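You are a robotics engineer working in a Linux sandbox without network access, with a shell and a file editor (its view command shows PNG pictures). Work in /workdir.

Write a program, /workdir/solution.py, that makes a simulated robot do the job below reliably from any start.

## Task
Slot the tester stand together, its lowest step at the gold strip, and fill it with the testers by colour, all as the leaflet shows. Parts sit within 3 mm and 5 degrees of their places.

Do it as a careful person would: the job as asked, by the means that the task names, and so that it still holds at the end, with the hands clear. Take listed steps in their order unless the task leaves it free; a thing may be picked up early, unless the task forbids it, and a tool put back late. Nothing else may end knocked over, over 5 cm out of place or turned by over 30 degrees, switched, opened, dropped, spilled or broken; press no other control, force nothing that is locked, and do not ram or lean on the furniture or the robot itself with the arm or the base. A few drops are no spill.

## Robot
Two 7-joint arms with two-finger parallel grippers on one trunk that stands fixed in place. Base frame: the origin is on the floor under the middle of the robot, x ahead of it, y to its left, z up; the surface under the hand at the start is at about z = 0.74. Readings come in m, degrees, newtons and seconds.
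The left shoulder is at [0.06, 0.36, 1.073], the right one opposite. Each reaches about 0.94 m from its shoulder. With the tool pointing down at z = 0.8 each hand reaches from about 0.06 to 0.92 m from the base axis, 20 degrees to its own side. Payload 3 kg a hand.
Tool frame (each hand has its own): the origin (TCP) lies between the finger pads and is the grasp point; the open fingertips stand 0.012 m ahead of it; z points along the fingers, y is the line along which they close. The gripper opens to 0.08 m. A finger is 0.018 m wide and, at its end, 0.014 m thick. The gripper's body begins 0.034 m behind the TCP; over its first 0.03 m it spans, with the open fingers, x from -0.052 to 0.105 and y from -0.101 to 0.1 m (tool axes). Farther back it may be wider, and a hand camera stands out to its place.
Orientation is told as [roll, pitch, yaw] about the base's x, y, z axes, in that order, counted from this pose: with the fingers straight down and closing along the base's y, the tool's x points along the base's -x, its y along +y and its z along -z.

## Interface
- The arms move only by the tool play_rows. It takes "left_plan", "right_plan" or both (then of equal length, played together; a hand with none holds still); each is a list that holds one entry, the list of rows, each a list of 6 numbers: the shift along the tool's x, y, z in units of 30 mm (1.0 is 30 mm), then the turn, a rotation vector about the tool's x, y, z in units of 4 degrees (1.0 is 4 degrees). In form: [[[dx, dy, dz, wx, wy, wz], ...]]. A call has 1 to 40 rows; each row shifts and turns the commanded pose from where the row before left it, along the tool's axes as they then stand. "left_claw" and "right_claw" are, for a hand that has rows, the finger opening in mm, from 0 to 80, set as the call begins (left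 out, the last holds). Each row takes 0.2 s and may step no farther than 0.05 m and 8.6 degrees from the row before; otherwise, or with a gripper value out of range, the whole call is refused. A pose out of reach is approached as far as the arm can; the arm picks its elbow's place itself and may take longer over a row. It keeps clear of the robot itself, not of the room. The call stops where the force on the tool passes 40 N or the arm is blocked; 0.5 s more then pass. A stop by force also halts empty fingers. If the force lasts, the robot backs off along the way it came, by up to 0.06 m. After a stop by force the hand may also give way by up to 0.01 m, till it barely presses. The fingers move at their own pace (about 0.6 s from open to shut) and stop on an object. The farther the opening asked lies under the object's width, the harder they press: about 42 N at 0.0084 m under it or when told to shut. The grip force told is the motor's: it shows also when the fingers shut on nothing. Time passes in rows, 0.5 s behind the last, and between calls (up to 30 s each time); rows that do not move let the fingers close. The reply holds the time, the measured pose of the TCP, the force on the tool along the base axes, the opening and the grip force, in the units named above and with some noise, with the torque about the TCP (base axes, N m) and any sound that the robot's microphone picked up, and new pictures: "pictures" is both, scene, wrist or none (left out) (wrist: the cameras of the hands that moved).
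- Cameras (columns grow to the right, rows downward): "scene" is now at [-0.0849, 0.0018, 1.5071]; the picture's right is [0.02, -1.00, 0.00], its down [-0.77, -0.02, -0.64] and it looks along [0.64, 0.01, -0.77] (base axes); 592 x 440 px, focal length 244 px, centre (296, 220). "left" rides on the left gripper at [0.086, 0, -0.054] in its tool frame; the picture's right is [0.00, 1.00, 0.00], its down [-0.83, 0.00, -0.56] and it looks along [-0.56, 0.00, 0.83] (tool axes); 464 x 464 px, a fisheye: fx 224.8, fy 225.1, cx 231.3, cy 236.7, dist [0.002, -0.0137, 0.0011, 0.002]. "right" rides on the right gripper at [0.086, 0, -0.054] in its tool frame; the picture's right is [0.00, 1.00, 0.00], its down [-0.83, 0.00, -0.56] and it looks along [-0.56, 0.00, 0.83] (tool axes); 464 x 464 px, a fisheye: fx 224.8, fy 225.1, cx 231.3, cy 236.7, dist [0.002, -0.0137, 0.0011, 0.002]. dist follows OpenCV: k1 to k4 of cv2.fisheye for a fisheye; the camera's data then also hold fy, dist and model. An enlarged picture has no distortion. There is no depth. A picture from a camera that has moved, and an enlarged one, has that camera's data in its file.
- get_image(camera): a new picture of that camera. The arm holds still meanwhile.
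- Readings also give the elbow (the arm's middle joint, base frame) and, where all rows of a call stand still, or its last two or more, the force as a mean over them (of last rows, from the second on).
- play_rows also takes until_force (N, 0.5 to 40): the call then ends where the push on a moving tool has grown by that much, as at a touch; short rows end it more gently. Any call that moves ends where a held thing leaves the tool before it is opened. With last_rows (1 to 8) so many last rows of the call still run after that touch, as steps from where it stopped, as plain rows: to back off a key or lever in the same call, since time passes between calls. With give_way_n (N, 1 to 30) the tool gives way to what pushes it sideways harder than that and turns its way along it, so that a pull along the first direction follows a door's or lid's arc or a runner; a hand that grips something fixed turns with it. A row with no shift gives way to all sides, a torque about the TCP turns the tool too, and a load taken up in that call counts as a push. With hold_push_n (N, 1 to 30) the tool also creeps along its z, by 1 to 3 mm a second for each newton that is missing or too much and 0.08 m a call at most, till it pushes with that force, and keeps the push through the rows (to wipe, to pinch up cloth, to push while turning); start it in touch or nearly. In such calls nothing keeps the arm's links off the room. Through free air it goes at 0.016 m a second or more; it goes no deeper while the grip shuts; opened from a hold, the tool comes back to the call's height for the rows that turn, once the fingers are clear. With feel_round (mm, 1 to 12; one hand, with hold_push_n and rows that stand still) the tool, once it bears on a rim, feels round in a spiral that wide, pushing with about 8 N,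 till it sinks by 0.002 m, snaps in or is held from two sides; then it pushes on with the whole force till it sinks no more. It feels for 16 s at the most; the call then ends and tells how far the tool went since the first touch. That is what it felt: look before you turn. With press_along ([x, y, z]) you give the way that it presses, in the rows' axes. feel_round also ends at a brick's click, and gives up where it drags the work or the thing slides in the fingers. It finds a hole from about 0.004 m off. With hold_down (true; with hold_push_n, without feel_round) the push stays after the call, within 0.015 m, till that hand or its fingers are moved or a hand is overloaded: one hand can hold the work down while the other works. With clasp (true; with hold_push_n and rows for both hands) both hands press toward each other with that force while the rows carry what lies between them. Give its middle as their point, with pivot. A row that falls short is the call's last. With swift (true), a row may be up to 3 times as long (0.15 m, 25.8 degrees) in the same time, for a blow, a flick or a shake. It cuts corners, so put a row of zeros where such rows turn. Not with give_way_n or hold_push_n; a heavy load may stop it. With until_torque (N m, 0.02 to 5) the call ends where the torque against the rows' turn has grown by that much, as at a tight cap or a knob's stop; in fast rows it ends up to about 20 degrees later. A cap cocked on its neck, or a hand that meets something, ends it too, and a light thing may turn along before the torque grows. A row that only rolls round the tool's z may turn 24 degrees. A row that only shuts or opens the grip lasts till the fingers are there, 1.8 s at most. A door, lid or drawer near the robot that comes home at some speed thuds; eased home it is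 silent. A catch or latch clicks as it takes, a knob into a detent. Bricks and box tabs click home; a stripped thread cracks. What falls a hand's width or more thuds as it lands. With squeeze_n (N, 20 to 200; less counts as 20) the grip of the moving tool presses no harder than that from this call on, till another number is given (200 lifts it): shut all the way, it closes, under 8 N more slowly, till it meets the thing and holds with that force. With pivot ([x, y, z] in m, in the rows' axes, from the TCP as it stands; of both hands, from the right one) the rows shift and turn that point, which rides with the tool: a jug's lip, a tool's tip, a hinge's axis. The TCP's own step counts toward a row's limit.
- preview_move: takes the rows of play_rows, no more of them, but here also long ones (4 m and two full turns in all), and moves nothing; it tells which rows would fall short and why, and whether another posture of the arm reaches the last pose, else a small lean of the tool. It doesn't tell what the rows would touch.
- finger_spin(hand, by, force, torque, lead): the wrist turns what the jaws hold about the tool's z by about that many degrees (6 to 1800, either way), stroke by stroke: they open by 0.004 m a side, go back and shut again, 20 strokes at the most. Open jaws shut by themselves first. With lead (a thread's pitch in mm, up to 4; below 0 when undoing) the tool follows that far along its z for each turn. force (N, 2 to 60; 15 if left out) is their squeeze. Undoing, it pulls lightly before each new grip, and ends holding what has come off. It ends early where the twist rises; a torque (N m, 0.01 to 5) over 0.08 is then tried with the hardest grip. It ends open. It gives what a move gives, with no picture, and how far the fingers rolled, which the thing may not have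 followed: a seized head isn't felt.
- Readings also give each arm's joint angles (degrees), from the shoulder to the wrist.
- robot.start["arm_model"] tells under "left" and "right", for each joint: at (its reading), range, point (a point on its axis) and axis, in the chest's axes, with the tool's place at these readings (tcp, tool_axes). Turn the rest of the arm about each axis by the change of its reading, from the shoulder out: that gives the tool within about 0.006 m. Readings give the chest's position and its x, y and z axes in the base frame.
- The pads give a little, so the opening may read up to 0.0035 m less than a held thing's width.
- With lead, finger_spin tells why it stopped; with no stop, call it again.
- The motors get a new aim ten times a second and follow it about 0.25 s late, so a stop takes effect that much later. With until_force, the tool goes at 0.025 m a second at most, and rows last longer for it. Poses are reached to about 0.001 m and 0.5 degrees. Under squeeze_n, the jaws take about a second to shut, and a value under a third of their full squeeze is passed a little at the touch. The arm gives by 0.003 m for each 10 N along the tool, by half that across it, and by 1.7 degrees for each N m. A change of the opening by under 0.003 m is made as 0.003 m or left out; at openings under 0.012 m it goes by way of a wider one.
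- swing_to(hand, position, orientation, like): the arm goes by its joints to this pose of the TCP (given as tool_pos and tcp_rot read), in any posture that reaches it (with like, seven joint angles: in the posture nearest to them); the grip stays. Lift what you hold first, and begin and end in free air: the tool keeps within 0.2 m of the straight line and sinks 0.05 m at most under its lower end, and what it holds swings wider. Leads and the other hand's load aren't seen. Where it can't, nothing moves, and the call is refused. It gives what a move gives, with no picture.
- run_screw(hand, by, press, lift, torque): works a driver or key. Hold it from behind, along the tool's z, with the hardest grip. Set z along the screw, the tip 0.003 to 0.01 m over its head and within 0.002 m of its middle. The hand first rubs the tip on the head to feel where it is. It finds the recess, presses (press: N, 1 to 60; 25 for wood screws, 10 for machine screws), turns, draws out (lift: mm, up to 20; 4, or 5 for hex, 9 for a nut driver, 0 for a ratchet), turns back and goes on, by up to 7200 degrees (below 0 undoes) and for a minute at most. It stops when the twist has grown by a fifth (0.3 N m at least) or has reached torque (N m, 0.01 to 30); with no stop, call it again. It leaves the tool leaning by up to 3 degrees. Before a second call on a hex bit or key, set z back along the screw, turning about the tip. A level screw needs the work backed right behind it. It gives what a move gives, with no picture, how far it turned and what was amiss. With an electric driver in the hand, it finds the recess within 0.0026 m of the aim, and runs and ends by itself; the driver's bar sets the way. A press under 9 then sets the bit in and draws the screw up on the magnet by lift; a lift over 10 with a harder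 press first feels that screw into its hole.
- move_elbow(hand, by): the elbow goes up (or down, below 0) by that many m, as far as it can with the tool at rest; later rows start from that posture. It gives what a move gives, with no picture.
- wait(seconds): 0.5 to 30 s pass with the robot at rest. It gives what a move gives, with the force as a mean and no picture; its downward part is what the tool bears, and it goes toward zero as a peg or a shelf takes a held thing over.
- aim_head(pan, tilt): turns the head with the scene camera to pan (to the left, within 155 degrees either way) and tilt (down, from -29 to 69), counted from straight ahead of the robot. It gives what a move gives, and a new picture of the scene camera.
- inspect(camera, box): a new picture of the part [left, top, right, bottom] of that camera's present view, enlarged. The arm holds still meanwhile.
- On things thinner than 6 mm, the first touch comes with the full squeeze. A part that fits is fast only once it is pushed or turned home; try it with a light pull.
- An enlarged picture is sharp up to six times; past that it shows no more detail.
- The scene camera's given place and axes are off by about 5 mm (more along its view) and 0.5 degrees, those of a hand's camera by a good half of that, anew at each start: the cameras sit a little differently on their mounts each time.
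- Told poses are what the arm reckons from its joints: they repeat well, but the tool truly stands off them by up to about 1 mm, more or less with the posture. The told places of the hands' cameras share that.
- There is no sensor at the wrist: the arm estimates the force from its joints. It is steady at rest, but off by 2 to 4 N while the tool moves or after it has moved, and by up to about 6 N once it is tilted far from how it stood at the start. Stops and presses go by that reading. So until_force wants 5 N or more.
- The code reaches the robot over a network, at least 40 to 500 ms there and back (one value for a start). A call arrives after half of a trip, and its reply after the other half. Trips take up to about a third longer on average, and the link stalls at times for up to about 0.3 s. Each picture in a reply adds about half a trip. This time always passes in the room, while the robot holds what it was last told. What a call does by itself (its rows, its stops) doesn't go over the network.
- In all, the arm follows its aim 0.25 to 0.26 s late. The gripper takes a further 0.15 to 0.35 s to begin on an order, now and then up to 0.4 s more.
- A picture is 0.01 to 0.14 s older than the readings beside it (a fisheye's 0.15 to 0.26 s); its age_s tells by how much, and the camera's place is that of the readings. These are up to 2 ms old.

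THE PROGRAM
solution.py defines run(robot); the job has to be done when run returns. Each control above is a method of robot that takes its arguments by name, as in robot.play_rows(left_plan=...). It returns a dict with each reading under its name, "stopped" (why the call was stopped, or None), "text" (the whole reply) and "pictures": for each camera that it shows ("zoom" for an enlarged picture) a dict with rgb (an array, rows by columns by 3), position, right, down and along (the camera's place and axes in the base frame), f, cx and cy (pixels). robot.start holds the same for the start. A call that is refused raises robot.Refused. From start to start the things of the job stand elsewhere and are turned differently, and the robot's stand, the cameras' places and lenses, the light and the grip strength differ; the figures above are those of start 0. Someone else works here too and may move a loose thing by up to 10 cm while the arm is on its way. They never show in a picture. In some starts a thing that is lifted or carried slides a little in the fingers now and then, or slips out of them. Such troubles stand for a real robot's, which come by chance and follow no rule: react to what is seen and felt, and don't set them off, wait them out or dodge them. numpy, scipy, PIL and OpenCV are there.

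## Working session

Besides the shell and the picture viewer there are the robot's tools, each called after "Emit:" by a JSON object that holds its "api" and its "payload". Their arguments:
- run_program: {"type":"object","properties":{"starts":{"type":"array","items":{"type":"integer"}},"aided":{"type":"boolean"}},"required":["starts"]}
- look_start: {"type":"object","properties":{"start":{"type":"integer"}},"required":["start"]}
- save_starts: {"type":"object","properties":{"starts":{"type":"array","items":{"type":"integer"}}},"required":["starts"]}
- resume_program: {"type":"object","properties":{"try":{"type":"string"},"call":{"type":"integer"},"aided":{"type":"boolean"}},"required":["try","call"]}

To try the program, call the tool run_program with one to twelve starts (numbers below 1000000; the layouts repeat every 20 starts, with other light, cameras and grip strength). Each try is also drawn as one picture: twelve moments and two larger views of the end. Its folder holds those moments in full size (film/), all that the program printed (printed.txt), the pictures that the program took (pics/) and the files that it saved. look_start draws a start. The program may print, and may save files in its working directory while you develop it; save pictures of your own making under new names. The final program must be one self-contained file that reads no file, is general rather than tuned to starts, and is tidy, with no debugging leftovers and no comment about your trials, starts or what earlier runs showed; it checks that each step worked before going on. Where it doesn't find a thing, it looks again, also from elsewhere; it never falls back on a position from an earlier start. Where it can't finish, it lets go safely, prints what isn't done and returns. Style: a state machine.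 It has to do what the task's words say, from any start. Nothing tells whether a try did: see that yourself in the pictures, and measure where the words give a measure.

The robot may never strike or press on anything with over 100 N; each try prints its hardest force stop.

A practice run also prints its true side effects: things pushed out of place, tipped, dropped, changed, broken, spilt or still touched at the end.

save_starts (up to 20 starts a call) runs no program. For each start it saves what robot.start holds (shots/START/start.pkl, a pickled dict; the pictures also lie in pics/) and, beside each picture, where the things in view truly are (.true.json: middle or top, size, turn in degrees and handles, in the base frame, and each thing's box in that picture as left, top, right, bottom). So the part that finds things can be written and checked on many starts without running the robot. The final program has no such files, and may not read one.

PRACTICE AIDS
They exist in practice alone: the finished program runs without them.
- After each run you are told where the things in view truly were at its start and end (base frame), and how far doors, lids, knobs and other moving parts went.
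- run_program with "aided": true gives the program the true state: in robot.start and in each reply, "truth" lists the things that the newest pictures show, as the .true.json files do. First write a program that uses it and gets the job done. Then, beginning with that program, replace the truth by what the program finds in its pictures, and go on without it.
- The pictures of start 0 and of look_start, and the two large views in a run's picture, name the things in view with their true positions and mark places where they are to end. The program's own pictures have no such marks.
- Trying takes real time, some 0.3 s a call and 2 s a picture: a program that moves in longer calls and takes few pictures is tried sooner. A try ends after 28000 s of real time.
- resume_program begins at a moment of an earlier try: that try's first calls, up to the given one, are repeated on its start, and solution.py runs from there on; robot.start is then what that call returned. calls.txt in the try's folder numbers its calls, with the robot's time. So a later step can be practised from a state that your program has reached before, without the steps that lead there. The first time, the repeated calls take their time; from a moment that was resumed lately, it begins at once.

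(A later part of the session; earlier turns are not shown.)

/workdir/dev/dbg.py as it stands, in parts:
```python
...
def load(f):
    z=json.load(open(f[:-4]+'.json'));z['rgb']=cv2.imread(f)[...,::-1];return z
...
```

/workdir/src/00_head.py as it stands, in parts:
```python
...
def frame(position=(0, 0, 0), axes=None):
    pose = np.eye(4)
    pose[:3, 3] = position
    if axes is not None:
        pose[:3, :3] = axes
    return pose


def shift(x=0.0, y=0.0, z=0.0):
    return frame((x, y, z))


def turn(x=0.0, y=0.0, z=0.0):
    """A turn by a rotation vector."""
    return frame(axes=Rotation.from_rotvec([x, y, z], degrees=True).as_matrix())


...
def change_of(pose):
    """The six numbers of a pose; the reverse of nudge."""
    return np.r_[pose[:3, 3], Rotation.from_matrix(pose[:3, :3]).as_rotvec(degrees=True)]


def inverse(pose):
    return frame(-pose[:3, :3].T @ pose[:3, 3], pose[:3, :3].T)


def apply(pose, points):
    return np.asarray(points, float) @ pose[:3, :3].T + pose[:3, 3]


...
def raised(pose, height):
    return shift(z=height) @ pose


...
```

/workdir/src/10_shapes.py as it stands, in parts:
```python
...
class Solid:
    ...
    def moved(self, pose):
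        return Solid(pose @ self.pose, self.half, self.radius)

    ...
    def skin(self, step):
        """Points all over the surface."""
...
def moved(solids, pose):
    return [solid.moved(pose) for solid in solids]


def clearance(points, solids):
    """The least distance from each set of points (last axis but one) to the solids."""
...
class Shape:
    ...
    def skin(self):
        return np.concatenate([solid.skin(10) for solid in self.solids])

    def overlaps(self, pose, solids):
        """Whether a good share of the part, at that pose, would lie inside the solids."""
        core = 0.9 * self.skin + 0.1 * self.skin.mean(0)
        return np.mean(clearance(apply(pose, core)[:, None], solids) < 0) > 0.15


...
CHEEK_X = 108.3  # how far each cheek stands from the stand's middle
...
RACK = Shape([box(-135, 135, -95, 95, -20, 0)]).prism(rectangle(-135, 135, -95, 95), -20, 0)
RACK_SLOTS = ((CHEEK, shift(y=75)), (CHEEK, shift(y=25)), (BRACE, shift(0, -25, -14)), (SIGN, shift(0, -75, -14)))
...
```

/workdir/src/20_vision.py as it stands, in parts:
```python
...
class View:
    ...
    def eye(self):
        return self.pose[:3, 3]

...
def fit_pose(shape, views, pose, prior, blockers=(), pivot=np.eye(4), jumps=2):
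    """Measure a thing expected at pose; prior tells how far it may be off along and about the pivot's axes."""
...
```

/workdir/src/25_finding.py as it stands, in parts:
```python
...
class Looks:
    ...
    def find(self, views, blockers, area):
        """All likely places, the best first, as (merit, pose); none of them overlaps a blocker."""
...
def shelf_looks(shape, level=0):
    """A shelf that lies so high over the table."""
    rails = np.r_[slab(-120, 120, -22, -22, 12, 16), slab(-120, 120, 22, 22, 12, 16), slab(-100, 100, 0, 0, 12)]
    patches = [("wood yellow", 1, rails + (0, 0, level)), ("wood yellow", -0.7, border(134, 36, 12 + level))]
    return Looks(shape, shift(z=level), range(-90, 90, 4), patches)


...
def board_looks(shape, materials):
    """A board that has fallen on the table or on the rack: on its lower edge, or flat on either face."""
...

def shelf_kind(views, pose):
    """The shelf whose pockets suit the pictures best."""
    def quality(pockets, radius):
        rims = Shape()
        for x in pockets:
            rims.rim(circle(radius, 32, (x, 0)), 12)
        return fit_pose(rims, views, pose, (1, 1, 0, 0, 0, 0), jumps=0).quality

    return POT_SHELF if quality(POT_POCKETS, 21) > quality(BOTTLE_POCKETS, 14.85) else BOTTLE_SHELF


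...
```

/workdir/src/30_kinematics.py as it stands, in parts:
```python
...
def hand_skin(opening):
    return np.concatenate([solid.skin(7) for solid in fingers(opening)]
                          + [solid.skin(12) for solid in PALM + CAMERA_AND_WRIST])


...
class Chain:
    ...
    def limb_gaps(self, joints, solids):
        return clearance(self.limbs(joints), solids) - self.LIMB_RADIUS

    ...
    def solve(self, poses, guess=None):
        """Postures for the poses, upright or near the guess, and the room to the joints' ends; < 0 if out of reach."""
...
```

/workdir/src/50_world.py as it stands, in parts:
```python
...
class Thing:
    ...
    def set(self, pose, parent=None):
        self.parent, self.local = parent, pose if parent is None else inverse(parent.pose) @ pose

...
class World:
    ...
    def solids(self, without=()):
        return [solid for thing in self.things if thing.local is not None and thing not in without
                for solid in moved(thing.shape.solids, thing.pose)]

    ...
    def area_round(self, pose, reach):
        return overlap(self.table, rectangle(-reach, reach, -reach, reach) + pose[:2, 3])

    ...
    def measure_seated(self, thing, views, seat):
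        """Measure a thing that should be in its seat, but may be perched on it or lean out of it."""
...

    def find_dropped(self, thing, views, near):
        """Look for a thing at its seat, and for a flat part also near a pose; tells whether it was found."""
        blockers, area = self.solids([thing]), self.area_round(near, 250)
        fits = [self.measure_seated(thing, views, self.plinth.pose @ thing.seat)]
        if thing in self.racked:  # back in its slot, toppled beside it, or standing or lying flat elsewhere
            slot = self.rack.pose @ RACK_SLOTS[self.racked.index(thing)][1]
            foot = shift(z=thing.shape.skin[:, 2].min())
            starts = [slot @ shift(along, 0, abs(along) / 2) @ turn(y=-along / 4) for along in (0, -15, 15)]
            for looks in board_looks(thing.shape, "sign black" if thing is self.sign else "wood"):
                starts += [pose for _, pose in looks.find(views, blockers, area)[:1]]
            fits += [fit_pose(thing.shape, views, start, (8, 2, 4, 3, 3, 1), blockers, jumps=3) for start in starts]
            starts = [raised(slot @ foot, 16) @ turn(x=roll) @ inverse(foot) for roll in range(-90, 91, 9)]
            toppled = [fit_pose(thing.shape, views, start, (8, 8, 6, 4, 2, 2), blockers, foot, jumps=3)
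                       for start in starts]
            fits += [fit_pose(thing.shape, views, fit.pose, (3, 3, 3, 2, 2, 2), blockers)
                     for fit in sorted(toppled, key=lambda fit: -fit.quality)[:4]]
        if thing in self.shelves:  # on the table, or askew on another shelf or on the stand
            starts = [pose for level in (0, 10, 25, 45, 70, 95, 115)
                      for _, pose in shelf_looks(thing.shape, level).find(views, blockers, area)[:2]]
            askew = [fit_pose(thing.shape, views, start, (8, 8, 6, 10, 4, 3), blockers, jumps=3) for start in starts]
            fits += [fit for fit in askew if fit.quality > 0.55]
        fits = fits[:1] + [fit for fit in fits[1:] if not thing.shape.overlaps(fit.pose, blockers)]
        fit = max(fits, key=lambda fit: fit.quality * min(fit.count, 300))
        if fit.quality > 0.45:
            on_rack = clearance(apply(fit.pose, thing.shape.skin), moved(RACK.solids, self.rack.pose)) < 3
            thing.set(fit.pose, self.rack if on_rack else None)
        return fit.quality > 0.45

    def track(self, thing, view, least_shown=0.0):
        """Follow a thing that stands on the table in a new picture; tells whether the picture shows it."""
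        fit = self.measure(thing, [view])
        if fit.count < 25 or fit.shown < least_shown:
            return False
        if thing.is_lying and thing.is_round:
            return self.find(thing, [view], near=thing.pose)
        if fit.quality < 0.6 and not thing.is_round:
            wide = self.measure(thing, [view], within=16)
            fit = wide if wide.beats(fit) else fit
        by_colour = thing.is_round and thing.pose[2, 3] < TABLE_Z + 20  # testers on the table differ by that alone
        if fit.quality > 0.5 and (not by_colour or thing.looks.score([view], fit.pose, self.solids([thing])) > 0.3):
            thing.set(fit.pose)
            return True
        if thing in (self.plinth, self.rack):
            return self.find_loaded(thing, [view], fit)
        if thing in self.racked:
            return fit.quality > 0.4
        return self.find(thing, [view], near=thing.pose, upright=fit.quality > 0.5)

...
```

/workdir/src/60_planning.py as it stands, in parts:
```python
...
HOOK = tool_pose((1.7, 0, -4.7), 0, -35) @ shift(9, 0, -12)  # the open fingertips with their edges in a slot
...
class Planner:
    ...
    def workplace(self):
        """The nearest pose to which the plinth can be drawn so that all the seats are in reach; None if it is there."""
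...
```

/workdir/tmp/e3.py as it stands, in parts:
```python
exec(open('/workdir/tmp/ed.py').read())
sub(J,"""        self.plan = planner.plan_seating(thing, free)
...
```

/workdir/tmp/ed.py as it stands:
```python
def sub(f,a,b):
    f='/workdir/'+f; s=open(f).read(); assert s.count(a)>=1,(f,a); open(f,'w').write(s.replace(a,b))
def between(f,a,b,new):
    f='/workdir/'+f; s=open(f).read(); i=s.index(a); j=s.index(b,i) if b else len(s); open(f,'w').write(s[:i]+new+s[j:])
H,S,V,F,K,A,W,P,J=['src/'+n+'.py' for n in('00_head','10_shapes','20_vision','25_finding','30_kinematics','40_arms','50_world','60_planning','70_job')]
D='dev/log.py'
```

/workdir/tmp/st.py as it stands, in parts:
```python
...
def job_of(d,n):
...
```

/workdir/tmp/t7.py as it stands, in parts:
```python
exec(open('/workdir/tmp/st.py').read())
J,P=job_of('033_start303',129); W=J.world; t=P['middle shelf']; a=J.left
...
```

```bash
cd /workdir && for d in runs/046_* runs/042_start31[0-4]; do echo $d; grep " camera " $d/log.txt | cut -c1-120; done
```

```text
runs/046_start320
 26.6 #12    camera [-0.9  3.2 -0.8 -0.2 -0.2 -0.1] [586.8 -25.3 766.   -7.2] q 0.94
 46.5 #20    camera [-0.9 -0.1 -1.9  0.1  0.3  0.1] [587.5 -24.4 766.   -7.3] q 0.99
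 46.5 #20    camera [ 0.8 -1.4 -6.   0.1  0.1  0.1] [587.5 -24.4 766.   -7.3] q 0.82
runs/046_start322
 24.5 #11    camera [ 2.7  1.  -3.   0.  -0.2 -0.1] [ 591.6   16.8  766.  -101.4] q 0.99
 42.6 #20    camera [ 1.3  2.  -6.3 -0.1  0.2  0.1] [ 591.4   15.2  766.  -101.3] q 0.99
 42.6 #20    camera [-3.9  3.1 -2.4 -0.5  0.1 -0.5] [ 591.4   15.2  766.  -101.3] q 0.96
runs/046_start323
 27.2 #11    camera [-0.7  4.2 -1.3 -0.1 -0.1 -0. ] [606.7  55.1 766.   82.4] q 0.99
 46.9 #19    camera [-0.8  0.1 -2.4  0.   0.   0. ] [606.9  54.3 766.   82.2] q 0.99
 46.9 #19    camera [-4.6 -0.2 -9.2  0.4 -0.2 -0.2] [606.9  54.3 766.   82.2] q 0.97
runs/046_start324
 27.4 #12    camera [-0.3 -1.1 -1.  -0.3  0.2  0.1] [592.8 -71.8 766.  -86. ] q 1.00
 46.5 #20    camera [-1.  -0.6 -0.2 -0.  -0.1  0. ] [591.6 -71.4 766.  -85.7] q 1.00
 46.5 #20    camera [ 7.5  6.1 -1.   0.5 -0.7 -0.2] [591.6 -71.4 766.  -85.7] q 0.99
runs/046_start325
 25.2 #11    camera [ 0.7  2.2 -2.  -0.   0.1 -0. ] [598.6   7.8 766.  -96.9] q 1.00
 44.4 #20    camera [-2.5 -0.3  2.3 -0.1 -0.1  0. ] [597.    8.8 766.  -96.5] q 1.00
 44.4 #20    camera [  1.5  -0.8 -11.6   0.3  -0.1  -0.1] [597.    8.8 766.  -96.5] q 0.99
runs/046_start326
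 25.4 #12    camera [-0.2 -0.9 -5.2 -0.2 -0.1  0.1] [ 676.7  -71.2  766.  -176.7] q 0.99
 43.0 #20    camera [-1.5  0.5 -4.1  0.   0.1  0.1] [ 676.1  -70.7  766.  -176.5] q 0.97
 43.0 #20    camera [  3.2   4.8 -12.5  -0.2   0.4   0.2] [ 676.1  -70.7  766.  -176.5] q 0.89
runs/046_start327
 29.5 #12    camera [ 3.4  0.7 -1.8 -0.2  0.1  0.2] [ 738.7   64.7  766.  -104.8] q 1.00
 50.8 #21    camera [ 3.1 -2.2  0.8 -0.2 -0.  -0.1] [ 738.3   63.9  766.  -104.7] q 0.96
 50.8 #21    camera [-0.4 -4.  -4.6  0.4 -0.1 -0.1] [ 738.3   63.9  766.  -104.7] q 0.87
runs/046_start328
 29.4 #12    camera [ 0.3  1.6 -2.6 -0.3  0.1  0. ] [612.8 -31.  766.  -84.3] q 1.00
 49.9 #20    camera [-1.   3.1 -1.7 -0.3  0.2  0.1] [614.  -31.7 766.  -84.6] q 1.00
 49.9 #20    camera [ 2.6  1.6 -7.1 -0.2  0.1  0.4] [614.  -31.7 766.  -84.6] q 0.98
runs/046_start329
 25.0 #11    camera [-3.1  0.5  8.8  0.1 -0.2  0.4] [ 809.1   90.1  766.  -179.6] q 0.99
 43.9 #20    camera [ 2.9  2.8 -2.9 -0.2 -0.4 -0.1] [ 808.9   90.7  766.  -179.8] q 0.92
 43.9 #20    camera [ 4.4 -2.9  4.4  0.   0.3  0.4] [ 808.9   90.7  766.  -179.8] q 0.90
runs/046_start330
 27.6 #12    camera [-1.7 -2.7 -0.9 -0.1 -0.   0.2] [688.1 -14.4 766.   91.2] q 1.00
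 48.8 #21    camera [1.5 1.  0.  0.2 0.1 0. ] [688.5 -13.7 766.   91.2] q 1.00
 48.8 #21    camera [ 2.7 -4.4 -3.4 -0.3 -0.   0.1] [688.5 -13.6 766.   91.1] q 0.94
runs/046_start335
 26.3 #12    camera [ 1.5  0.9 -3.4 -0.1 -0.1 -0.1] [503.8 -79.4 766.    2. ] q 0.97
 46.1 #20    camera [ 0.2 -2.1  6.3 -0.   0.2  0.1] [504.3 -80.2 766.    1.9] q 0.97
 46.1 #20    camera [-2.   1.5  5.2  0.2  0.3  0.5] [504.3 -80.3 766.    1.9] q 0.94
runs/046_start336
 26.0 #12    camera [ 1.6 -2.1  1.2 -0.2  0.2 -0.1] [ 767.5   38.2  766.  -179.7] q 0.97
 44.4 #21    camera [-0.8  2.5 -2.7 -0.1 -0.1 -0.1] [ 768.4   37.2  766.  -179.9] q 0.97
 44.4 #21    camera [  0.2   1.6 -12.2  -0.2  -0.    0.3] [ 768.4   37.2  766.  -179.9] q 0.90
runs/042_start310
 25.7 #12    camera [ 2.   2.8  2.5 -0.2 -0.4 -0.1] [689.3 -13.2 766.   91.1] q 1.00
 44.1 #21    camera [-1.3 -0.9 -6.  -0.1  0.1  0.1] [688.4 -12.9 766.   90.9] q 1.00
 44.1 #21    camera [ -1.7   3.5 -11.   -0.5   0.1  -0.1] [688.4 -12.9 766.   90.9] q 0.92
runs/042_start311
 25.2 #11    camera [ 2.6  1.3 -2.8 -0.4  0.1  0. ] [571.1  73.3 766.  -91.4] q 0.98
 43.1 #19    camera [ 0.6 -1.4  1.  -0.1 -0.1 -0.1] [570.3  73.1 766.  -91.3] q 0.99
 43.1 #19    camera [ 0.3 -1.1 -5.9  0.6 -0.2 -0.7] [570.3  73.1 766.  -91.3] q 0.98
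runs/042_start312
 31.0 #12    camera [-0.2  0.1  4.1  0.   0.1  0.1] [711.1 -55.9 766.  -93.9] q 0.99
 55.0 #21    camera [ 0.   0.4 -1.1 -0.  -0.1 -0. ] [712.1 -55.5 766.  -93.6] q 1.00
 55.0 #21    camera [ 0.1  1.9 -1.5  0.5 -0.   0.4] [712.1 -55.5 766.  -93.6] q 0.96
runs/042_start313
 27.4 #12    camera [ 0.6 -3.4 -4.9 -0.1  0.2  0.2] [709.3 -75.1 766.  -81.6] q 0.99
 47.1 #21    camera [ 0.7  2.5  6.2 -0.1  0.2  0.1] [709.6 -74.9 766.  -81.7] q 1.00
 47.1 #21    camera [-2.7  2.8 -7.9 -0.1 -0.2  0.3] [709.6 -74.9 766.  -81.7] q 0.99
runs/042_start314
 26.9 #12    camera [ 1.9 -0.1 -2.5 -0.2  0.  -0. ] [649.5 -38.2 766.  -91.9] q 0.98
 45.8 #20    camera [ 0.2  3.6 -0.5  0.1  0.  -0. ] [649.3 -37.3 766.  -92. ] q 0.98
 45.8 #20    camera [  0.3   2.3 -10.5  -0.1  -0.3   0.3] [649.3 -37.3 766.  -92. ] q 0.95
```

View /workdir/runs/046_start322/ov_237.jpg

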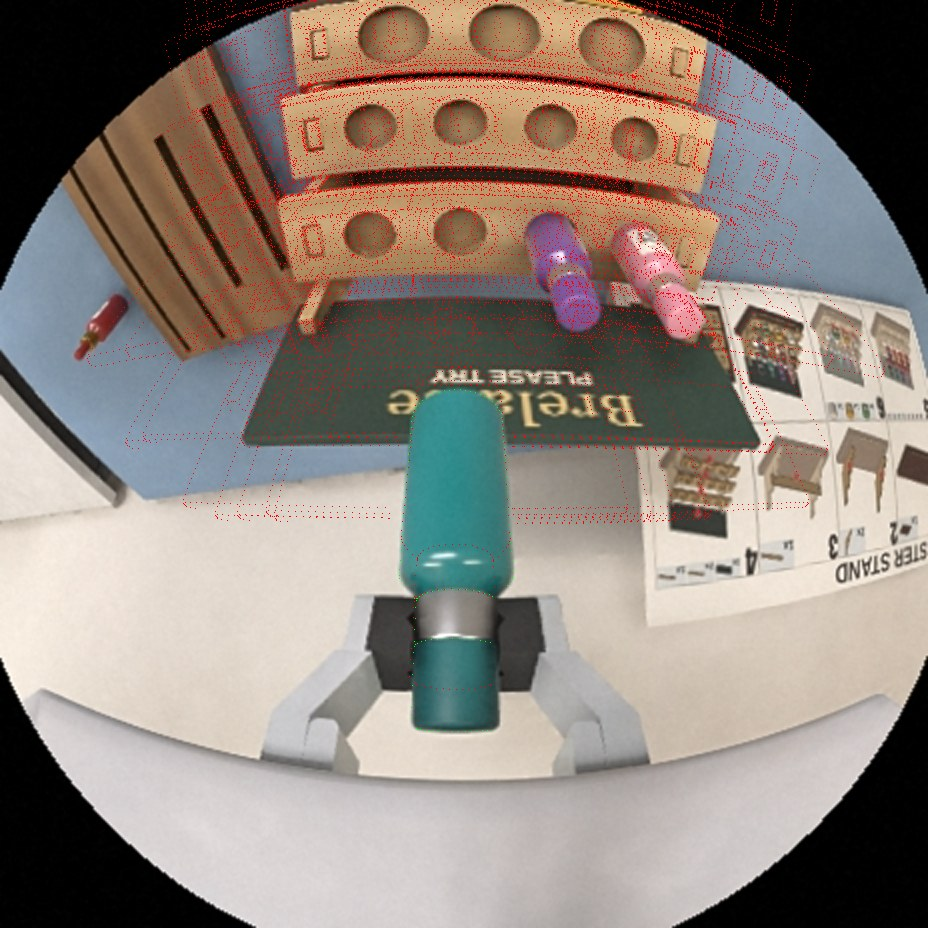

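```bash
cd /workdir && cat tmp/pic.py dev/dbg.py; for d in runs/042_start31[2-4] runs/046_start32[2-4]; do echo $d $(grep "group22 pr 5" $d/log.txt | sed 's/.* q //' | cut -d' ' -f1 | head -30 | tr '\n' ' '); done; ls runs/046_start322/pics | sed -n 1,5p
```

```text
exec(open('/workdir/dev/dbg.py').read())
import os,re
_idx={}
def own_view(d,n,side):
    S=pickle.load(open(f'{d}/st_{n:03d}.pkl','rb')); tool=S['tools'][side][0]
    if (d,side) not in _idx:
        fs=sorted(f for f in glob.glob(f'{d}/pics/*_{side}.json') if not os.path.basename(f).startswith('000'))
        ns=[int(l.split()[-1]) for l in open(d+'/log.txt') if 'LOOK '+side in l]
        _idx[d,side]=dict(zip(ns,fs[len(fs)-len(ns):]))
    f=_idx[d,side][n]; p=load(f[:-5]+'.png')
    assert np.linalg.norm(np.array(p['position'])*1000-apply(tool,[86,0,-54]))<2
    return View(p,S['corr'][side],moved(fingers(S['tools'][side][1])+PALM,tool)),S
def world_of(S):
    W=World(); T={t.name:t for t in W.things}
    for k,p,q in S['things']: T[k].local=p
    for k,p,q in S['things']:
        if q in('plinth','rack') and p is not None: T[k].set(p,T[q])
    return W,T
import sys,glob,json,pickle
exec(''.join(open(f).read() for f in sorted(glob.glob('/workdir/src/*.py'))))
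def load(f):
    z=json.load(open(f[:-4]+'.json'));z['rgb']=cv2.imread(f)[...,::-1];return z
def overlay(view,items,scale=2,blockers=(),im=None):
    if im is None: im=cv2.resize((view.rgb[...,::-1]*255).astype(np.uint8),None,fx=scale,fy=scale,interpolation=cv2.INTER_CUBIC)
    for shape,pose,col in items:
        P,_=shape.edges(apply(inverse(pose),view.eye)); P=apply(pose,P)
        ok=np.ones(len(P),bool)
        for s in list(blockers)+view.hand: ok&=~s.hides(view.eye,P+unit(view.eye-P),-0.2)
        for u in (view.pixels(P[ok])+0.5)*scale-0.5:
            if 0<=u[0]<im.shape[1]-1 and 0<=u[1]<im.shape[0]-1: im[int(u[1]+.5),int(u[0]+.5)]=col
    return im
def tpose(t,dz):
    return shift(*(np.array(t['centre'])*1000+[0,0,dz]))@turn(z=t['yaw'])
def truth(s):
    T=json.load(open(f'/workdir/shots/{s%20}/pics/000_scene.true.json'))['things']
    N=['plinth','cheek1','cheek2','brace','sign','white','yellow','green','pshelf','brown','red','orange','blue','bshelf','pink','purple']
    dz={'plinth':13,'cheek1':-60.5,'cheek2':-60.5,'brace':-20,'sign':-55,'pshelf':-6,'bshelf':-6}
    out={n:tpose(t,dz.get(n,0)) for n,t in zip(N,T)}
    for n in out:
        if n not in dz: out[n][2,3]=740
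    return out
runs/042_start312 0.76 0.72 0.70 0.72 0.76 0.75 0.70 0.80 0.76 0.78 0.77 0.76 0.77 0.81 0.73 0.78 0.81 0.80 0.78 0.72 0.73 0.78 0.79 0.84 0.79 0.81 0.82 0.73 0.77 0.79
runs/042_start313 0.79 0.84 0.83 0.84 0.83 0.83 0.81 0.77 0.77 0.73 0.84 0.78 0.81 0.79 0.77 0.81 0.83 0.85 0.83 0.74 0.80 0.78 0.80 0.84 0.83 0.72 0.80 0.81 0.81 0.81
runs/042_start314 0.77 0.69 0.61 0.68 0.66 0.64 0.64 0.72 0.64 0.70 0.68 0.68 0.66 0.69 0.62 0.65 0.74 0.67 0.70 0.74 0.70 0.74 0.74 0.70 0.76 0.65 0.76 0.68 0.71 0.63
runs/046_start322 0.77 0.77 0.75 0.74 0.73 0.80 0.84 0.61 0.44 0.25 0.25 0.24 0.23 0.24 0.23 0.23 0.23 0.24 0.24 0.24 0.24 0.20 0.23 0.22 0.23 0.23 0.23 0.24 0.23 0.25
runs/046_start323 0.75 0.81 0.75 0.76 0.80 0.69 0.57 0.52 0.26 0.76 0.78 0.77 0.84 0.81 0.81 0.79 0.75 0.74 0.80 0.78 0.76 0.78 0.75 0.79 0.74 0.79 0.76 0.79 0.78 0.69
runs/046_start324 0.80 0.81 0.74 0.79 0.71 0.73 0.67 0.66 0.38 0.24 0.24 0.25 0.24 0.23 0.25 0.23 0.22 0.24 0.22 0.24 0.23 0.23 0.23 0.25 0.23 0.23 0.22 0.21 0.21 0.24
000_left.json
000_left.png
000_right.json
000_right.png
000_scene.json
```

```bash
cd /workdir && python3 - <<'EOF'
import pickle,glob,numpy as np
for f in sorted(glob.glob('runs/046_start322/st_*.pkl'))[:60:4]:
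    p=[t for t in pickle.load(open(f,'rb'))['things'] if t[0]=='plinth'][0][1]
    if p is not None: print(f[-7:-4],'%.1e'%np.abs(p[:3,:3].T@p[:3,:3]-np.eye(3)).max(),end=' | ')
EOF
echo; sed -n 40,140p runs/046_start327/log.txt | grep -v "fit group.* pr 20" | cut -c1-170 | head -60
```

```text
007 2.4e-17 | 018 2.2e-16 | 031 3.8e-15 | 041 1.1e-14 | 056 3.2e-14 | 066 2.8e-13 | 075 8.5e-13 | 101 7.6e-12 | 120 6.9e-11 | 135 6.2e-10 | 146 1.7e-08 | 164 5.0e-08 | 177 1.4e-06 | 199 3.7e-05 | 217 9.9e-04 | 
 50.8 #21    find pot shelf True [694.  359.3 740.    3.3]  
 50.8 #21    find middle shelf True [726.6 550.  740.   71.2]  
 50.8 #21    find top shelf True [718.4 279.  740.   -1.6]  
 50.8 #21    find pink spray True [479.7 276.4 740.    0. ]  
 50.8 #21    find purple spray True [494.7 190.  740.    0. ]  
 50.8 #21    find teal spray True [504.5  86.8 740.    0. ]  
 50.8 #21    find black spray True [559.2 -48.1 740.    0. ]  
 50.8 #21    find brown dropper True [514.   23.3 740.    0. ]  
 50.8 #21    find red dropper True [ 478.1 -318.8  740.     0. ]  
 50.8 #21    find orange dropper True [498.6 400.9 740.    0. ]  
 50.8 #21    find blue dropper True [498.8 -58.6 740.    0. ]  
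 50.8 #21    find white pot True [ 511.3 -167.2  740.     0. ]  
 50.8 #21    find yellow pot True [618.6 467.1 740.    0. ]  
 50.8 #21    find green pot True [ 597.3 -201.6  740.     0. ]  
 50.8 #21 STATE look_for 
 50.8 #21 workplace [ 678.3   43.9  766.  -104.7]
 50.8 #21 STATE choose
 50.8 #21 STATE set_aside black spray
 50.8 #21 STATE take black spray right turn 150 grip [0] seating False
 67.6 #22     swing r 0  [558.7 -49.  875.1] [ -0.1 -19.9 150. ] F [ 1.8 -2.3 -2.1] gap 80.0  
 69.5 #23     play_ r 3 {'right_claw': 31.5} [559.  -48.6 860.1] [  0.1 -20.  150. ] F [ 0.4 -0.8  2.2] gap 31.3  
 69.5 #23    LOOK right 23
 69.5 #23       fit SPRAY pr 5.0 d [ 0.1 -0.3 -0.   0.  -0.   0. ] q 0.64 162 1.0
 69.5 #23       fit SPRAY pr 5.0 d [-0.3  1.2  0.   0.  -0.   0. ] q 0.77 164 1.0
 69.5 #23       fit DROPPER pr 5.0 d [ 0.9  0.4 -0.   0.   0.   0. ] q 0.72 166 0.9
 69.5 #23       fit DROPPER pr 5.0 d [ 0.3 -0.5 -0.   0.   0.  -0. ] q 0.76 176 0.9
 69.5 #23       fit POT pr 5.0 d [ 0.5 -0.1 -0.  -0.  -0.   0. ] q 0.68 112 1.0
 69.5 #23       fit POT pr 5.0 d [ 4.4  3.6 -0.  -0.  -0.  -0. ] q 0.68 31 0.3
 71.4 #24     play_ r 2  [558.8 -48.2 846.7] [  0.1 -20.1 150. ] F [-2.  -1.   0.2] gap 31.3  
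 73.7 #25     play_ r 1 {'until_force': 10} [559.3 -48.5 811.4] [  0.1 -20.1 150. ] F [ 0.3 -0.9  1.7] gap 31.3  
 75.2 #26     play_ r 1 {'right_claw': 0.0} [559.3 -48.5 811.5] [  0.1 -20.1 150. ] F [ 0.5 -0.9  1.8] gap 18.3  
 76.7 #27     play_ r 3  [559.  -48.7 836. ] [  0.1 -20.  150. ] F [ 0.4  2.4 -2.1] gap 18.3  
 76.7 #27 STATE lay_down
 78.0 #28     play_ r 2  [558.4 -47.9 900.2] [  0.2 -20.1 150. ] F [ 1.9 -0.4 -3.1] gap 18.3  
 80.9 #29     swing r 0  [ 569.8 -349.1  901.2] [  0.  -20.   90.2] F [ 2.1 -2.7 -1.4] gap 18.3  
 82.9 #30     play_ r 2  [ 569.8 -350.2  899.8] [  0.  -20.1  90.2] F [ 1.8 -2.2 -0.3] gap 18.3  
 82.9 #30    LOOK right 30
 82.9 #30       fit SPRAY pr 1.2 d [ 0.2  0.  -0.3  0.3 -0.3 -0.1] q 0.71 139 0.9
 82.9 #30       fit SPRAY pr 5 d [-1.7 -0.  -6.   0.3 -0.5 -0.1] q 0.70 140 0.9
 82.9 #30       fit SPRAY pr 5 d [-0.2 -0.7  4.5 -0.4  2.8  0.1] q 0.32 153 1.0
 82.9 #30       fit SPRAY pr 10 d [-1.7 -0.  -6.   0.3 -0.5 -0.1] q 0.70 140 0.9
 85.0 #31     play_ r 4  [ 570.1 -349.8  825.7] [  0.4 -20.   89.6] F [-0.3 -2.4 -0.7] gap 18.3  
 86.9 #32     play_ r 1 {'until_force': 9} [ 570.1 -349.4  811.4] [  0.4 -20.   89.7] F [-0.7  0.1  0.7] gap 18.3 STOP the force on the tool changed by as much as was ask
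 88.7 #33     play_ r 1 {'right_claw': 26.5} [ 570.1 -349.4  811.4] [  0.4 -20.   89.7] F [-0.8  0.4  0.7] gap 26.4  
 90.2 #34     play_ r 3  [ 569.7 -349.8  866.2] [  0.4 -20.   89.6] F [ 1.3  0.  -2.4] gap 26.4  
 90.2 #34 STATE choose
 90.2 #34 STATE draw_plinth
 92.8 #35     swing r 0  [ 359.7 -600.3 1130.2] [  0.  -27.8  71.9] F [ 3.4 -0.5 -1.9] gap 26.4  
 96.3 #36     swing l 0  [748.3 172.1 886. ] [   0.    35.  -104.6] F [-2.3 -1.   1.1] gap 80.0  
 97.8 #37     play_ l 3 {'left_claw': 80.0} [748.2 172.2 885.9] [   0.    34.9 -104.5] F [-2.2 -0.9  1. ] gap 80.0  
 97.8 #37    LOOK left 37
 97.8 #37       fit group1 pr 5.0 d [-0.4 -0.7  0.   0.   0.  -0.2] q 0.99 267 0.5
 97.8 #37       fit SPRAY pr 5.0 d [0. 0. 0. 0. 0. 0.] q 0.00 0 0.0
 97.8 #37       fit DROPPER pr 5.0 d [0. 0. 0. 0. 0. 0.] q 0.00 0 0.0
100.0 #38     play_ l 5  [747.7 172.4 788.5] [  -0.1   35.  -104.9] F [-0.6 -0.4  0. ] gap 80.0  
101.5 #39     play_ l 1 {'until_force': 8} [748.1 171.8 781.8] [   0.1   34.9 -104.9] F [0.2 0.2 1.8] gap 80.0 STOP the force on the tool changed by as much as was asked 
103.0 #40     play_ l 3  [748.2 171.9 781.4] [   0.7   34.9 -104.6] F [-1.1  0.3  8.3] gap 79.7  
104.5 #41     play_ l 3  [748.2 171.8 781. ] [   1.    35.  -104.3] F [-3.2  1.1 12.5] gap 79.4  
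105.9 #42     play_ l 3  [743.6 170.4 780.9] [   1.4   35.1 -103.9] F [ 3.7  1.7 10.6] gap 80.0  
107.5 #43     play_ l 3  [743.6 170.3 780.8] [   1.5   35.1 -103.7] F [ 0.2  3.7 14. ] gap 80.0  
```

```bash
cd /workdir && sed -n 100,143p runs/046_start327/log.txt | cut -c1-170; sed -n 174,176p runs/046_start327/log.txt | cut -c1-170
```

```text
108.9 #44     play_ l 3  [736.4 167.2 780.8] [   1.8   35.1 -103.7] F [ 4.6  1.3 13.8] gap 80.0  
110.5 #45     play_ l 3  [729.9 164.6 780.6] [   2.    35.1 -103.5] F [ 4.6  1.4 13.5] gap 80.0  
112.0 #46     play_ l 3  [722.6 162.2 780.6] [   2.    35.1 -103.4] F [ 4.8  1.2 16.1] gap 80.0  
113.5 #47     play_ l 3  [715.  160.  780.3] [   2.3   35.1 -103.3] F [ 4.6  1.4 17.1] gap 80.0  
115.0 #48     play_ l 3  [707.2 157.2 780.5] [   2.1   35.  -103.4] F [ 5.7  1.6 16.2] gap 80.0  
116.4 #49     play_ l 3  [700.1 154.6 780.6] [   2.1   35.1 -103.4] F [ 5.5  1.1 14.9] gap 80.0  
117.9 #50     play_ l 3  [692.9 152.5 780.1] [   2.3   35.1 -103.2] F [ 6.7  2.4 18.6] gap 80.0  
119.3 #51     play_ l 3  [687.8 151.2 780.5] [   2.    35.  -103.5] F [ 5.9  1.2 16.8] gap 80.0  
121.5 #52     play_ l 6  [688.  151.8 799.4] [   1.9   35.1 -103.4] F [-0.5 -0.4  0.9] gap 80.0  
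123.3 #53     play_ l 5  [688.4 151.6 900.1] [   1.9   35.2 -103.3] F [ 0.4 -1.   0.9] gap 80.0  
123.3 #53    LOOK left 53
123.3 #53       fit group1 pr 5.0 d [ 3.1 -5.5  0.  -0.  -0.   0.9] q 0.04 251 0.4
123.3 #53       fit group1 pr 16 d [-44.1 -19.7   0.    0.    0.   -1.1] q 0.13 255 0.5
123.3 #53       fit PLINTH pr 5 d [ 6.4 -2.1 -0.  -0.  -0.  -0.2] q 0.97 434 0.7
123.3 #53       fit PLINTH pr 5 d [ 7.5 -1.4 -0.  -0.  -0.  -0.2] q 0.55 492 0.8
123.3 #53       fit PLINTH pr 5 d [ 5.3 -1.8 -0.  -0.  -0.  -0.2] q 0.28 524 0.8
123.3 #53       fit group1 pr 20 d [-56.2 -58.1   0.   -0.    0.   -1.2] q 0.21 273 0.5
123.3 #53       fit group1 pr 20 d [-27.8 -29.9   0.   -0.    0.   -1.2] q 0.21 273 0.5
123.3 #53       fit group1 pr 20 d [-38.1   8.8   0.   -0.    0.   -1.2] q 0.22 273 0.5
123.3 #53       fit group1 pr 20 d [ 47.5 -43.8   0.   -0.    0.   -0.3] q 0.13 219 0.4
123.3 #53       fit group1 pr 20 d [21.3 -9.3  0.   0.   0.  -5.4] q 0.06 237 0.4
123.3 #53       fit group1 pr 20 d [ 11.2 -45.6   0.   -0.    0.   -4.3] q 0.05 258 0.4
123.3 #53       fit group1 pr 20 d [-43.8  52.9  -0.   -0.   -0.   -0.3] q 0.97 434 0.7
123.3 #53       fit group1 pr 20 d [-8.  57.9  0.   0.   0.  -0.4] q 0.51 434 0.7
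123.3 #53       fit group1 pr 20 d [ 10.8 -40.3   0.   -0.    0.   -1.2] q 0.21 273 0.5
123.3 #53       fit group1 pr 20 d [  9.4 -61.3   0.   -0.    0.   -0.2] q 0.22 322 0.6
123.3 #53       fit group1 pr 20 d [-11.6 -40.9   0.   -0.    0.   -0.4] q 0.26 325 0.6
123.3 #53       fit group1 pr 20 d [-47.6 -20.2   0.   -0.    0.   -0.4] q 0.26 325 0.6
123.3 #53       fit group1 pr 20 d [37.2 -5.2  0.  -0.   0.  -0.4] q 0.13 219 0.4
123.3 #53       fit group1 pr 20 d [ -8.7 -25.8  -0.   -0.   -0.   -0.4] q 0.14 243 0.4
123.3 #53       fit group1 pr 20 d [73.2  9.1  0.   0.   0.  -1.2] q 0.23 156 0.3
123.3 #53       fit group1 pr 20 d [ -8.3 -30.5   0.    0.   -0.   -4.8] q 0.05 242 0.4
123.3 #53       fit group1 pr 20 d [ 8.4 56.9 -0.  -0.  -0.  -0.8] q 0.11 285 0.4
123.3 #53       fit group1 pr 20 d [ 8.2 52.5  0.  -0.   0.  -0.4] q 0.21 366 0.5
123.3 #53       fit group1 pr 20 d [ 0. -0. -0. -0. -0. -0.] q 0.97 434 0.7
123.3 #53       fit group1 pr 20 d [31.9 -0.  -0.  -0.  -0.  -0. ] q 0.97 434 0.7
123.3 #53       fit group1 pr 20 d [31.3  0.  -0.  -0.  -0.  -0. ] q 0.55 492 0.8
123.3 #53 STATE choose
123.3 #53 STATE draw_plinth
123.3 #53 STATE choose
123.3 #53 STATE choose
123.3 #53 STATE draw_plinth
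123.3 #53 STATE choose
123.3 #53 STATE choose
123.3 #53 STATE finish
156.9 #54     swing l 0  [ 359.6  600.  1130.2] [  0.2 -28.1 -72. ] F [ 0.2 -0.8 -0.3] gap 80.0  
156.9 #54 STATE report
```

```bash
cd /workdir && grep -n "STATE\|HOLD\|SLID\|STOP\|REFUSED\|DROPPED" runs/046_start335/log.txt | grep -v "changed by as much" | grep -v "STATE choose" | cut -c1-150 | head -24;  sed -n 390,398p runs/046_start335/log.txt | cut -c1-170
```

```text
1:  0.0 #0 STATE survey
53: 46.1 #20 STATE look_for 
68: 58.1 #22 STATE take left cheek right turn 0 grip [0] seating True
77: 69.2 #28 STATE put left cheek right turn 0 grip [0] seating True
115: 89.4 #43    SLIDE left cheek r True end-home [-0.1 -0.4 -0.8] miss 1.4 fails 0
117: 91.4 #44 STATE check
127: 94.3 #47 STATE take right cheek right turn 0 grip [1] seating True
137:106.8 #54 STATE put right cheek right turn 0 grip [1] seating True
175:125.7 #69    SLIDE right cheek r True end-home [ 0.4  0.7 -0.2] miss -0.1 fails 0
177:128.2 #70 STATE check
187:131.3 #73 STATE take header sign right turn 180 grip [0] seating False
198:143.3 #80 STATE take cross brace left turn 0 grip [1] seating True
210:162.7 #89     play_ l 3  [ 427.4 -361.9  801.3] [  0.2 -11.9 -17.1] F [-0.8  0.  -2.2] gap 0.0 STOP the held thing left the tool 
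211:162.7 #89 STATE recover
212:164.4 #90 STATE failed cross brace
214:164.4 #90 STATE search
272:180.8 #100    DROPPED cross brace False 
328:207.4 #109    DROPPED cross brace True [ 448.6 -418.5  765.6   16.   110.1  124.8]
330:207.4 #109 STATE hand_over
349:238.4 #121 STATE take cross brace right turn 0 grip [3] seating False
376:245.4 #124 STATE failed cross brace
378:245.4 #124 STATE take cross brace right turn 180 grip [4] seating False
388:259.5 #131 STATE failed cross brace
390:259.5 #131 STATE take cross brace right turn 180 grip [4] seating False
259.5 #131 STATE take cross brace right turn 180 grip [4] seating False
260.8 #132     play_ r 3 {'right_claw': 54.0} [ 578.4 -325.5  860.1] [  7.2  -0.2 163. ] F [-0.8  1.6 -0.4] gap 54.1  
260.8 #132    LOOK right 132
260.8 #132       fit group2 pr 5.0 d [0.1 0.  0.  0.  0.  0. ] q 0.67 424 0.9
262.2 #133     play_ r 3  [ 578.  -325.4  813.8] [  7.2  -0.2 163.1] F [-0.3  0.6  1.5] gap 54.1  
264.3 #134     play_ r 1 {'until_force': 10} [ 577.3 -325.1  777.7] [  7.2  -0.2 163. ] F [ 0.4  1.6 -1.6] gap 54.1  
266.1 #135     play_ r 1 {'right_claw': 0.0} [ 577.3 -325.   777.9] [  7.2  -0.2 163.1] F [ 0.3  1.5 -1.6] gap 0.0  
267.4 #136     play_ r 1 {'right_claw': 54.0} [ 577.3 -325.1  777.9] [  7.2  -0.2 163.1] F [ 0.3  1.6 -1.6] gap 53.8  
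268.4 #137     play_ r 2  [ 578.  -325.4  859.8] [  7.2  -0.1 163.1] F [-0.3 -0.9 -1. ] gap 53.8  
```

```bash
cd /workdir && cat > tmp/e4.py <<'EOF'
exec(open('/workdir/tmp/ed.py').read())
sub(H,"    return frame(-pose[:3, :3].T @ pose[:3, 3], pose[:3, :3].T)","    return np.linalg.inv(pose)")
between(W,"    def find_dropped(self","    def track(self",'''    def find_dropped(self, thing, views, near):
        """Look for a thing at its seat, and for a flat part also near a pose; tells whether it was found."""
        blockers, area = self.solids([thing]), self.area_round(near, 250)
        fits, strays = [self.measure_seated(thing, views, self.plinth.pose @ thing.seat)], []
        if thing in self.racked:  # back in its slot, toppled beside it, or standing or lying flat elsewhere
            slot = self.rack.pose @ RACK_SLOTS[self.racked.index(thing)][1]
            starts = [slot @ shift(along, 0, abs(along) / 2) @ turn(y=-along / 4) for along in (0, -15, 15)]
            fits += [fit_pose(thing.shape, views, start, (8, 2, 4, 3, 3, 1), blockers, jumps=3) for start in starts]
            starts = [pose for looks in board_looks(thing.shape, "sign black" if thing is self.sign else "wood")
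                      for _, pose in looks.find(views, blockers, area)[:1]]
            strays = [fit_pose(thing.shape, views, start, (8, 2, 4, 3, 3, 1), blockers, jumps=3) for start in starts]
            strays += fit_toppled(thing.shape, views, slot, blockers)
        if thing in self.shelves:  # on the table, or askew on another shelf or on the stand
            starts = [pose for level in (0, 10, 25, 45, 70, 95, 115)
                      for _, pose in shelf_looks(thing.shape, level).find(views, blockers, area)[:2]]
            askew = [fit_pose(thing.shape, views, start, (8, 8, 6, 10, 4, 3), blockers, jumps=3) for start in starts]
            strays = [fit for fit in askew if fit.quality > 0.55]
        fits += [fit for fit in strays if not thing.shape.overlaps(fit.pose, blockers)]
        fit = max(fits, key=lambda fit: fit.quality * min(fit.count, 300))
        if fit.quality > 0.45:
            on_rack = clearance(apply(fit.pose, thing.shape.skin), moved(RACK.solids, self.rack.pose)) < 3
            thing.set(fit.pose, self.rack if on_rack else None)
        return fit.quality > 0.45

''')
sub(F,"def shelf_kind(views, pose):",'''def fit_toppled(shape, views, slot, blockers):
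    """The best fits of a board that has come down on the rack by its slot, and has fallen over to either side."""
    foot = shift(z=shape.skin[:, 2].min())
    starts = [raised(slot @ foot, 16) @ turn(x=roll) @ inverse(foot) for roll in range(-90, 91, 9)]
    rough = [fit_pose(shape, views, start, (8, 8, 6, 4, 2, 2), blockers, foot, jumps=3) for start in starts]
    return [fit_pose(shape, views, fit.pose, (3, 3, 3, 2, 2, 2), blockers)
            for fit in sorted(rough, key=lambda fit: -fit.quality)[:4]]


def shelf_kind(views, pose):''')
EOF
python3 tmp/e4.py; cat > tmp/t8.py <<'EOF'
exec(open('/workdir/tmp/st.py').read())
import time
J,P=job_of('046_start327',53); W=J.world; pl=W.plinth; print(change_of(pl.pose),change_of(W.leaflet.pose),change_of(W.rack.pose),W.table.min(0),W.table.max(0))
t=time.time(); wp=J.planner.workplace(); print(None if wp is None else change_of(wp),time.time()-t)
y = 5 + np.copysign(23, (inverse(pl.pose) @ wp)[1, 3])
for a in J.arms:
  for x in(-CHEEK_X,CHEEK_X):
    for yaw in(0,180):
      for base in (pl.pose,wp):
        h=base@shift(x,y)@turn(z=yaw)@HOOK; j,room=a.chain.solve([h,raised(h,120)]); sol=W.solids([pl])
        print(a.side,x,yaw,h[:3,3],room,j[0],clearance(apply(h,hand_skin(80)),sol),a.chain.limb_gaps(j[:1],sol))
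EOF
python3 tmp/t8.py; grep -n "stand plinth\|moved" runs/046_start327/*.txt | head
```

```text
[ 820.3   72.4  766.    -0.     0.  -105.2] [925.2 437.8 740.   -0.   -0.    1.7] [ 802.8 -239.7  760.    -0.    -0.    -4. ] [ 428. -630.] [1096.  758.]
[ 680.3   52.4  766.    -0.     0.  -105.2] 2.609963893890381
left -108.3 0 [831.  180.5 776.3] [ 1.1 15.8] [ 23.8  82.3 -10.1  31.1 -25.9  73.  -74.1] 46.12950927973906 [97.9]
left -108.3 0 [691.  160.5 776.3] [50.1 63.1] [ 31.2  48.9  -7.8  91.9 -36.8  52.7 -53.4] 68.4398495320875 [142.]
left -108.3 180 [831.7 182.8 776.3] [-99.    2.8] [-0.  81.3 16.2 33.4 18.7 73.8 71.8] 31.327879518771546 [142.]
left -108.3 180 [691.7 162.8 776.3] [51.  58.2] [ 3.3 48.   8.5 94.2 38.9 49.4 55.3] 36.871937226007276 [142.]
left 108.3 0 [774.2 -28.5 776.3] [-99. -99.] [ 31.2 105.  -23.4  13.1  -7.7 104.3 -70.5] -2.5049628854656434 [-36.5]
left 108.3 0 [634.2 -48.5 776.3] [35.2 38.8] [ 46.3  62.4  -5.4  65.2 -27.1  72.2 -49.2] 14.976505851678915 [142.]
left 108.3 180 [774.8 -26.2 776.3] [ 3.3 17.6] [18.1 81.8 10.5 33.3 27.3 65.  82.4] 88.37145606036907 [142.]
left 108.3 180 [634.8 -46.2 776.3] [48.5 44.9] [21.1 50.5 11.  91.5 43.5 38.9 67.7] 19.15878171105168 [142.]
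right -108.3 0 [831.  180.5 776.3] [-99. -99.] [  40.5  107.5   26.7   10.8    0.8   63.4 -235.1] 46.12950927973906 [-38.6]
right -108.3 0 [691.  160.5 776.3] [-0.9  1.3] [   5.7   78.5   46.9   69.4  -39.3   23.3 -209.9] 68.4398495320875 [41.1]
right -108.3 180 [831.7 182.8 776.3] [-99. -99.] [ 47.6 105.  -14.6  15.  -21.7 140.  -35.8] 31.327879518771546 [-43.9]
right -108.3 180 [691.7 162.8 776.3] [-99. -99.] [ 46.5 105.  -17.6  15.  -11.7 140.  -33.9] 36.871937226007276 [-39.]
right 108.3 0 [774.2 -28.5 776.3] [27.9 23.1] [14.1 60.6 11.5 75.3 39.5 30.3 91.1] -2.5049628854656434 [142.]
right 108.3 0 [634.2 -48.5 776.3] [49.4 38.6] [ 11.4  42.7  18.2 109.1  64.8  16.4  66.9] 14.976505851678915 [142.]
right 108.3 180 [774.8 -26.2 776.3] [-99. -99.] [ 27.8 105.  -22.   15.   -5.5 126.6 -47.8] 88.37145606036907 [-4.6]
right 108.3 180 [634.8 -46.2 776.3] [39.3 41.5] [ 37.1  59.3  -3.4  69.3 -19.1  79.9 -31.9] 19.15878171105168 [142.]
```

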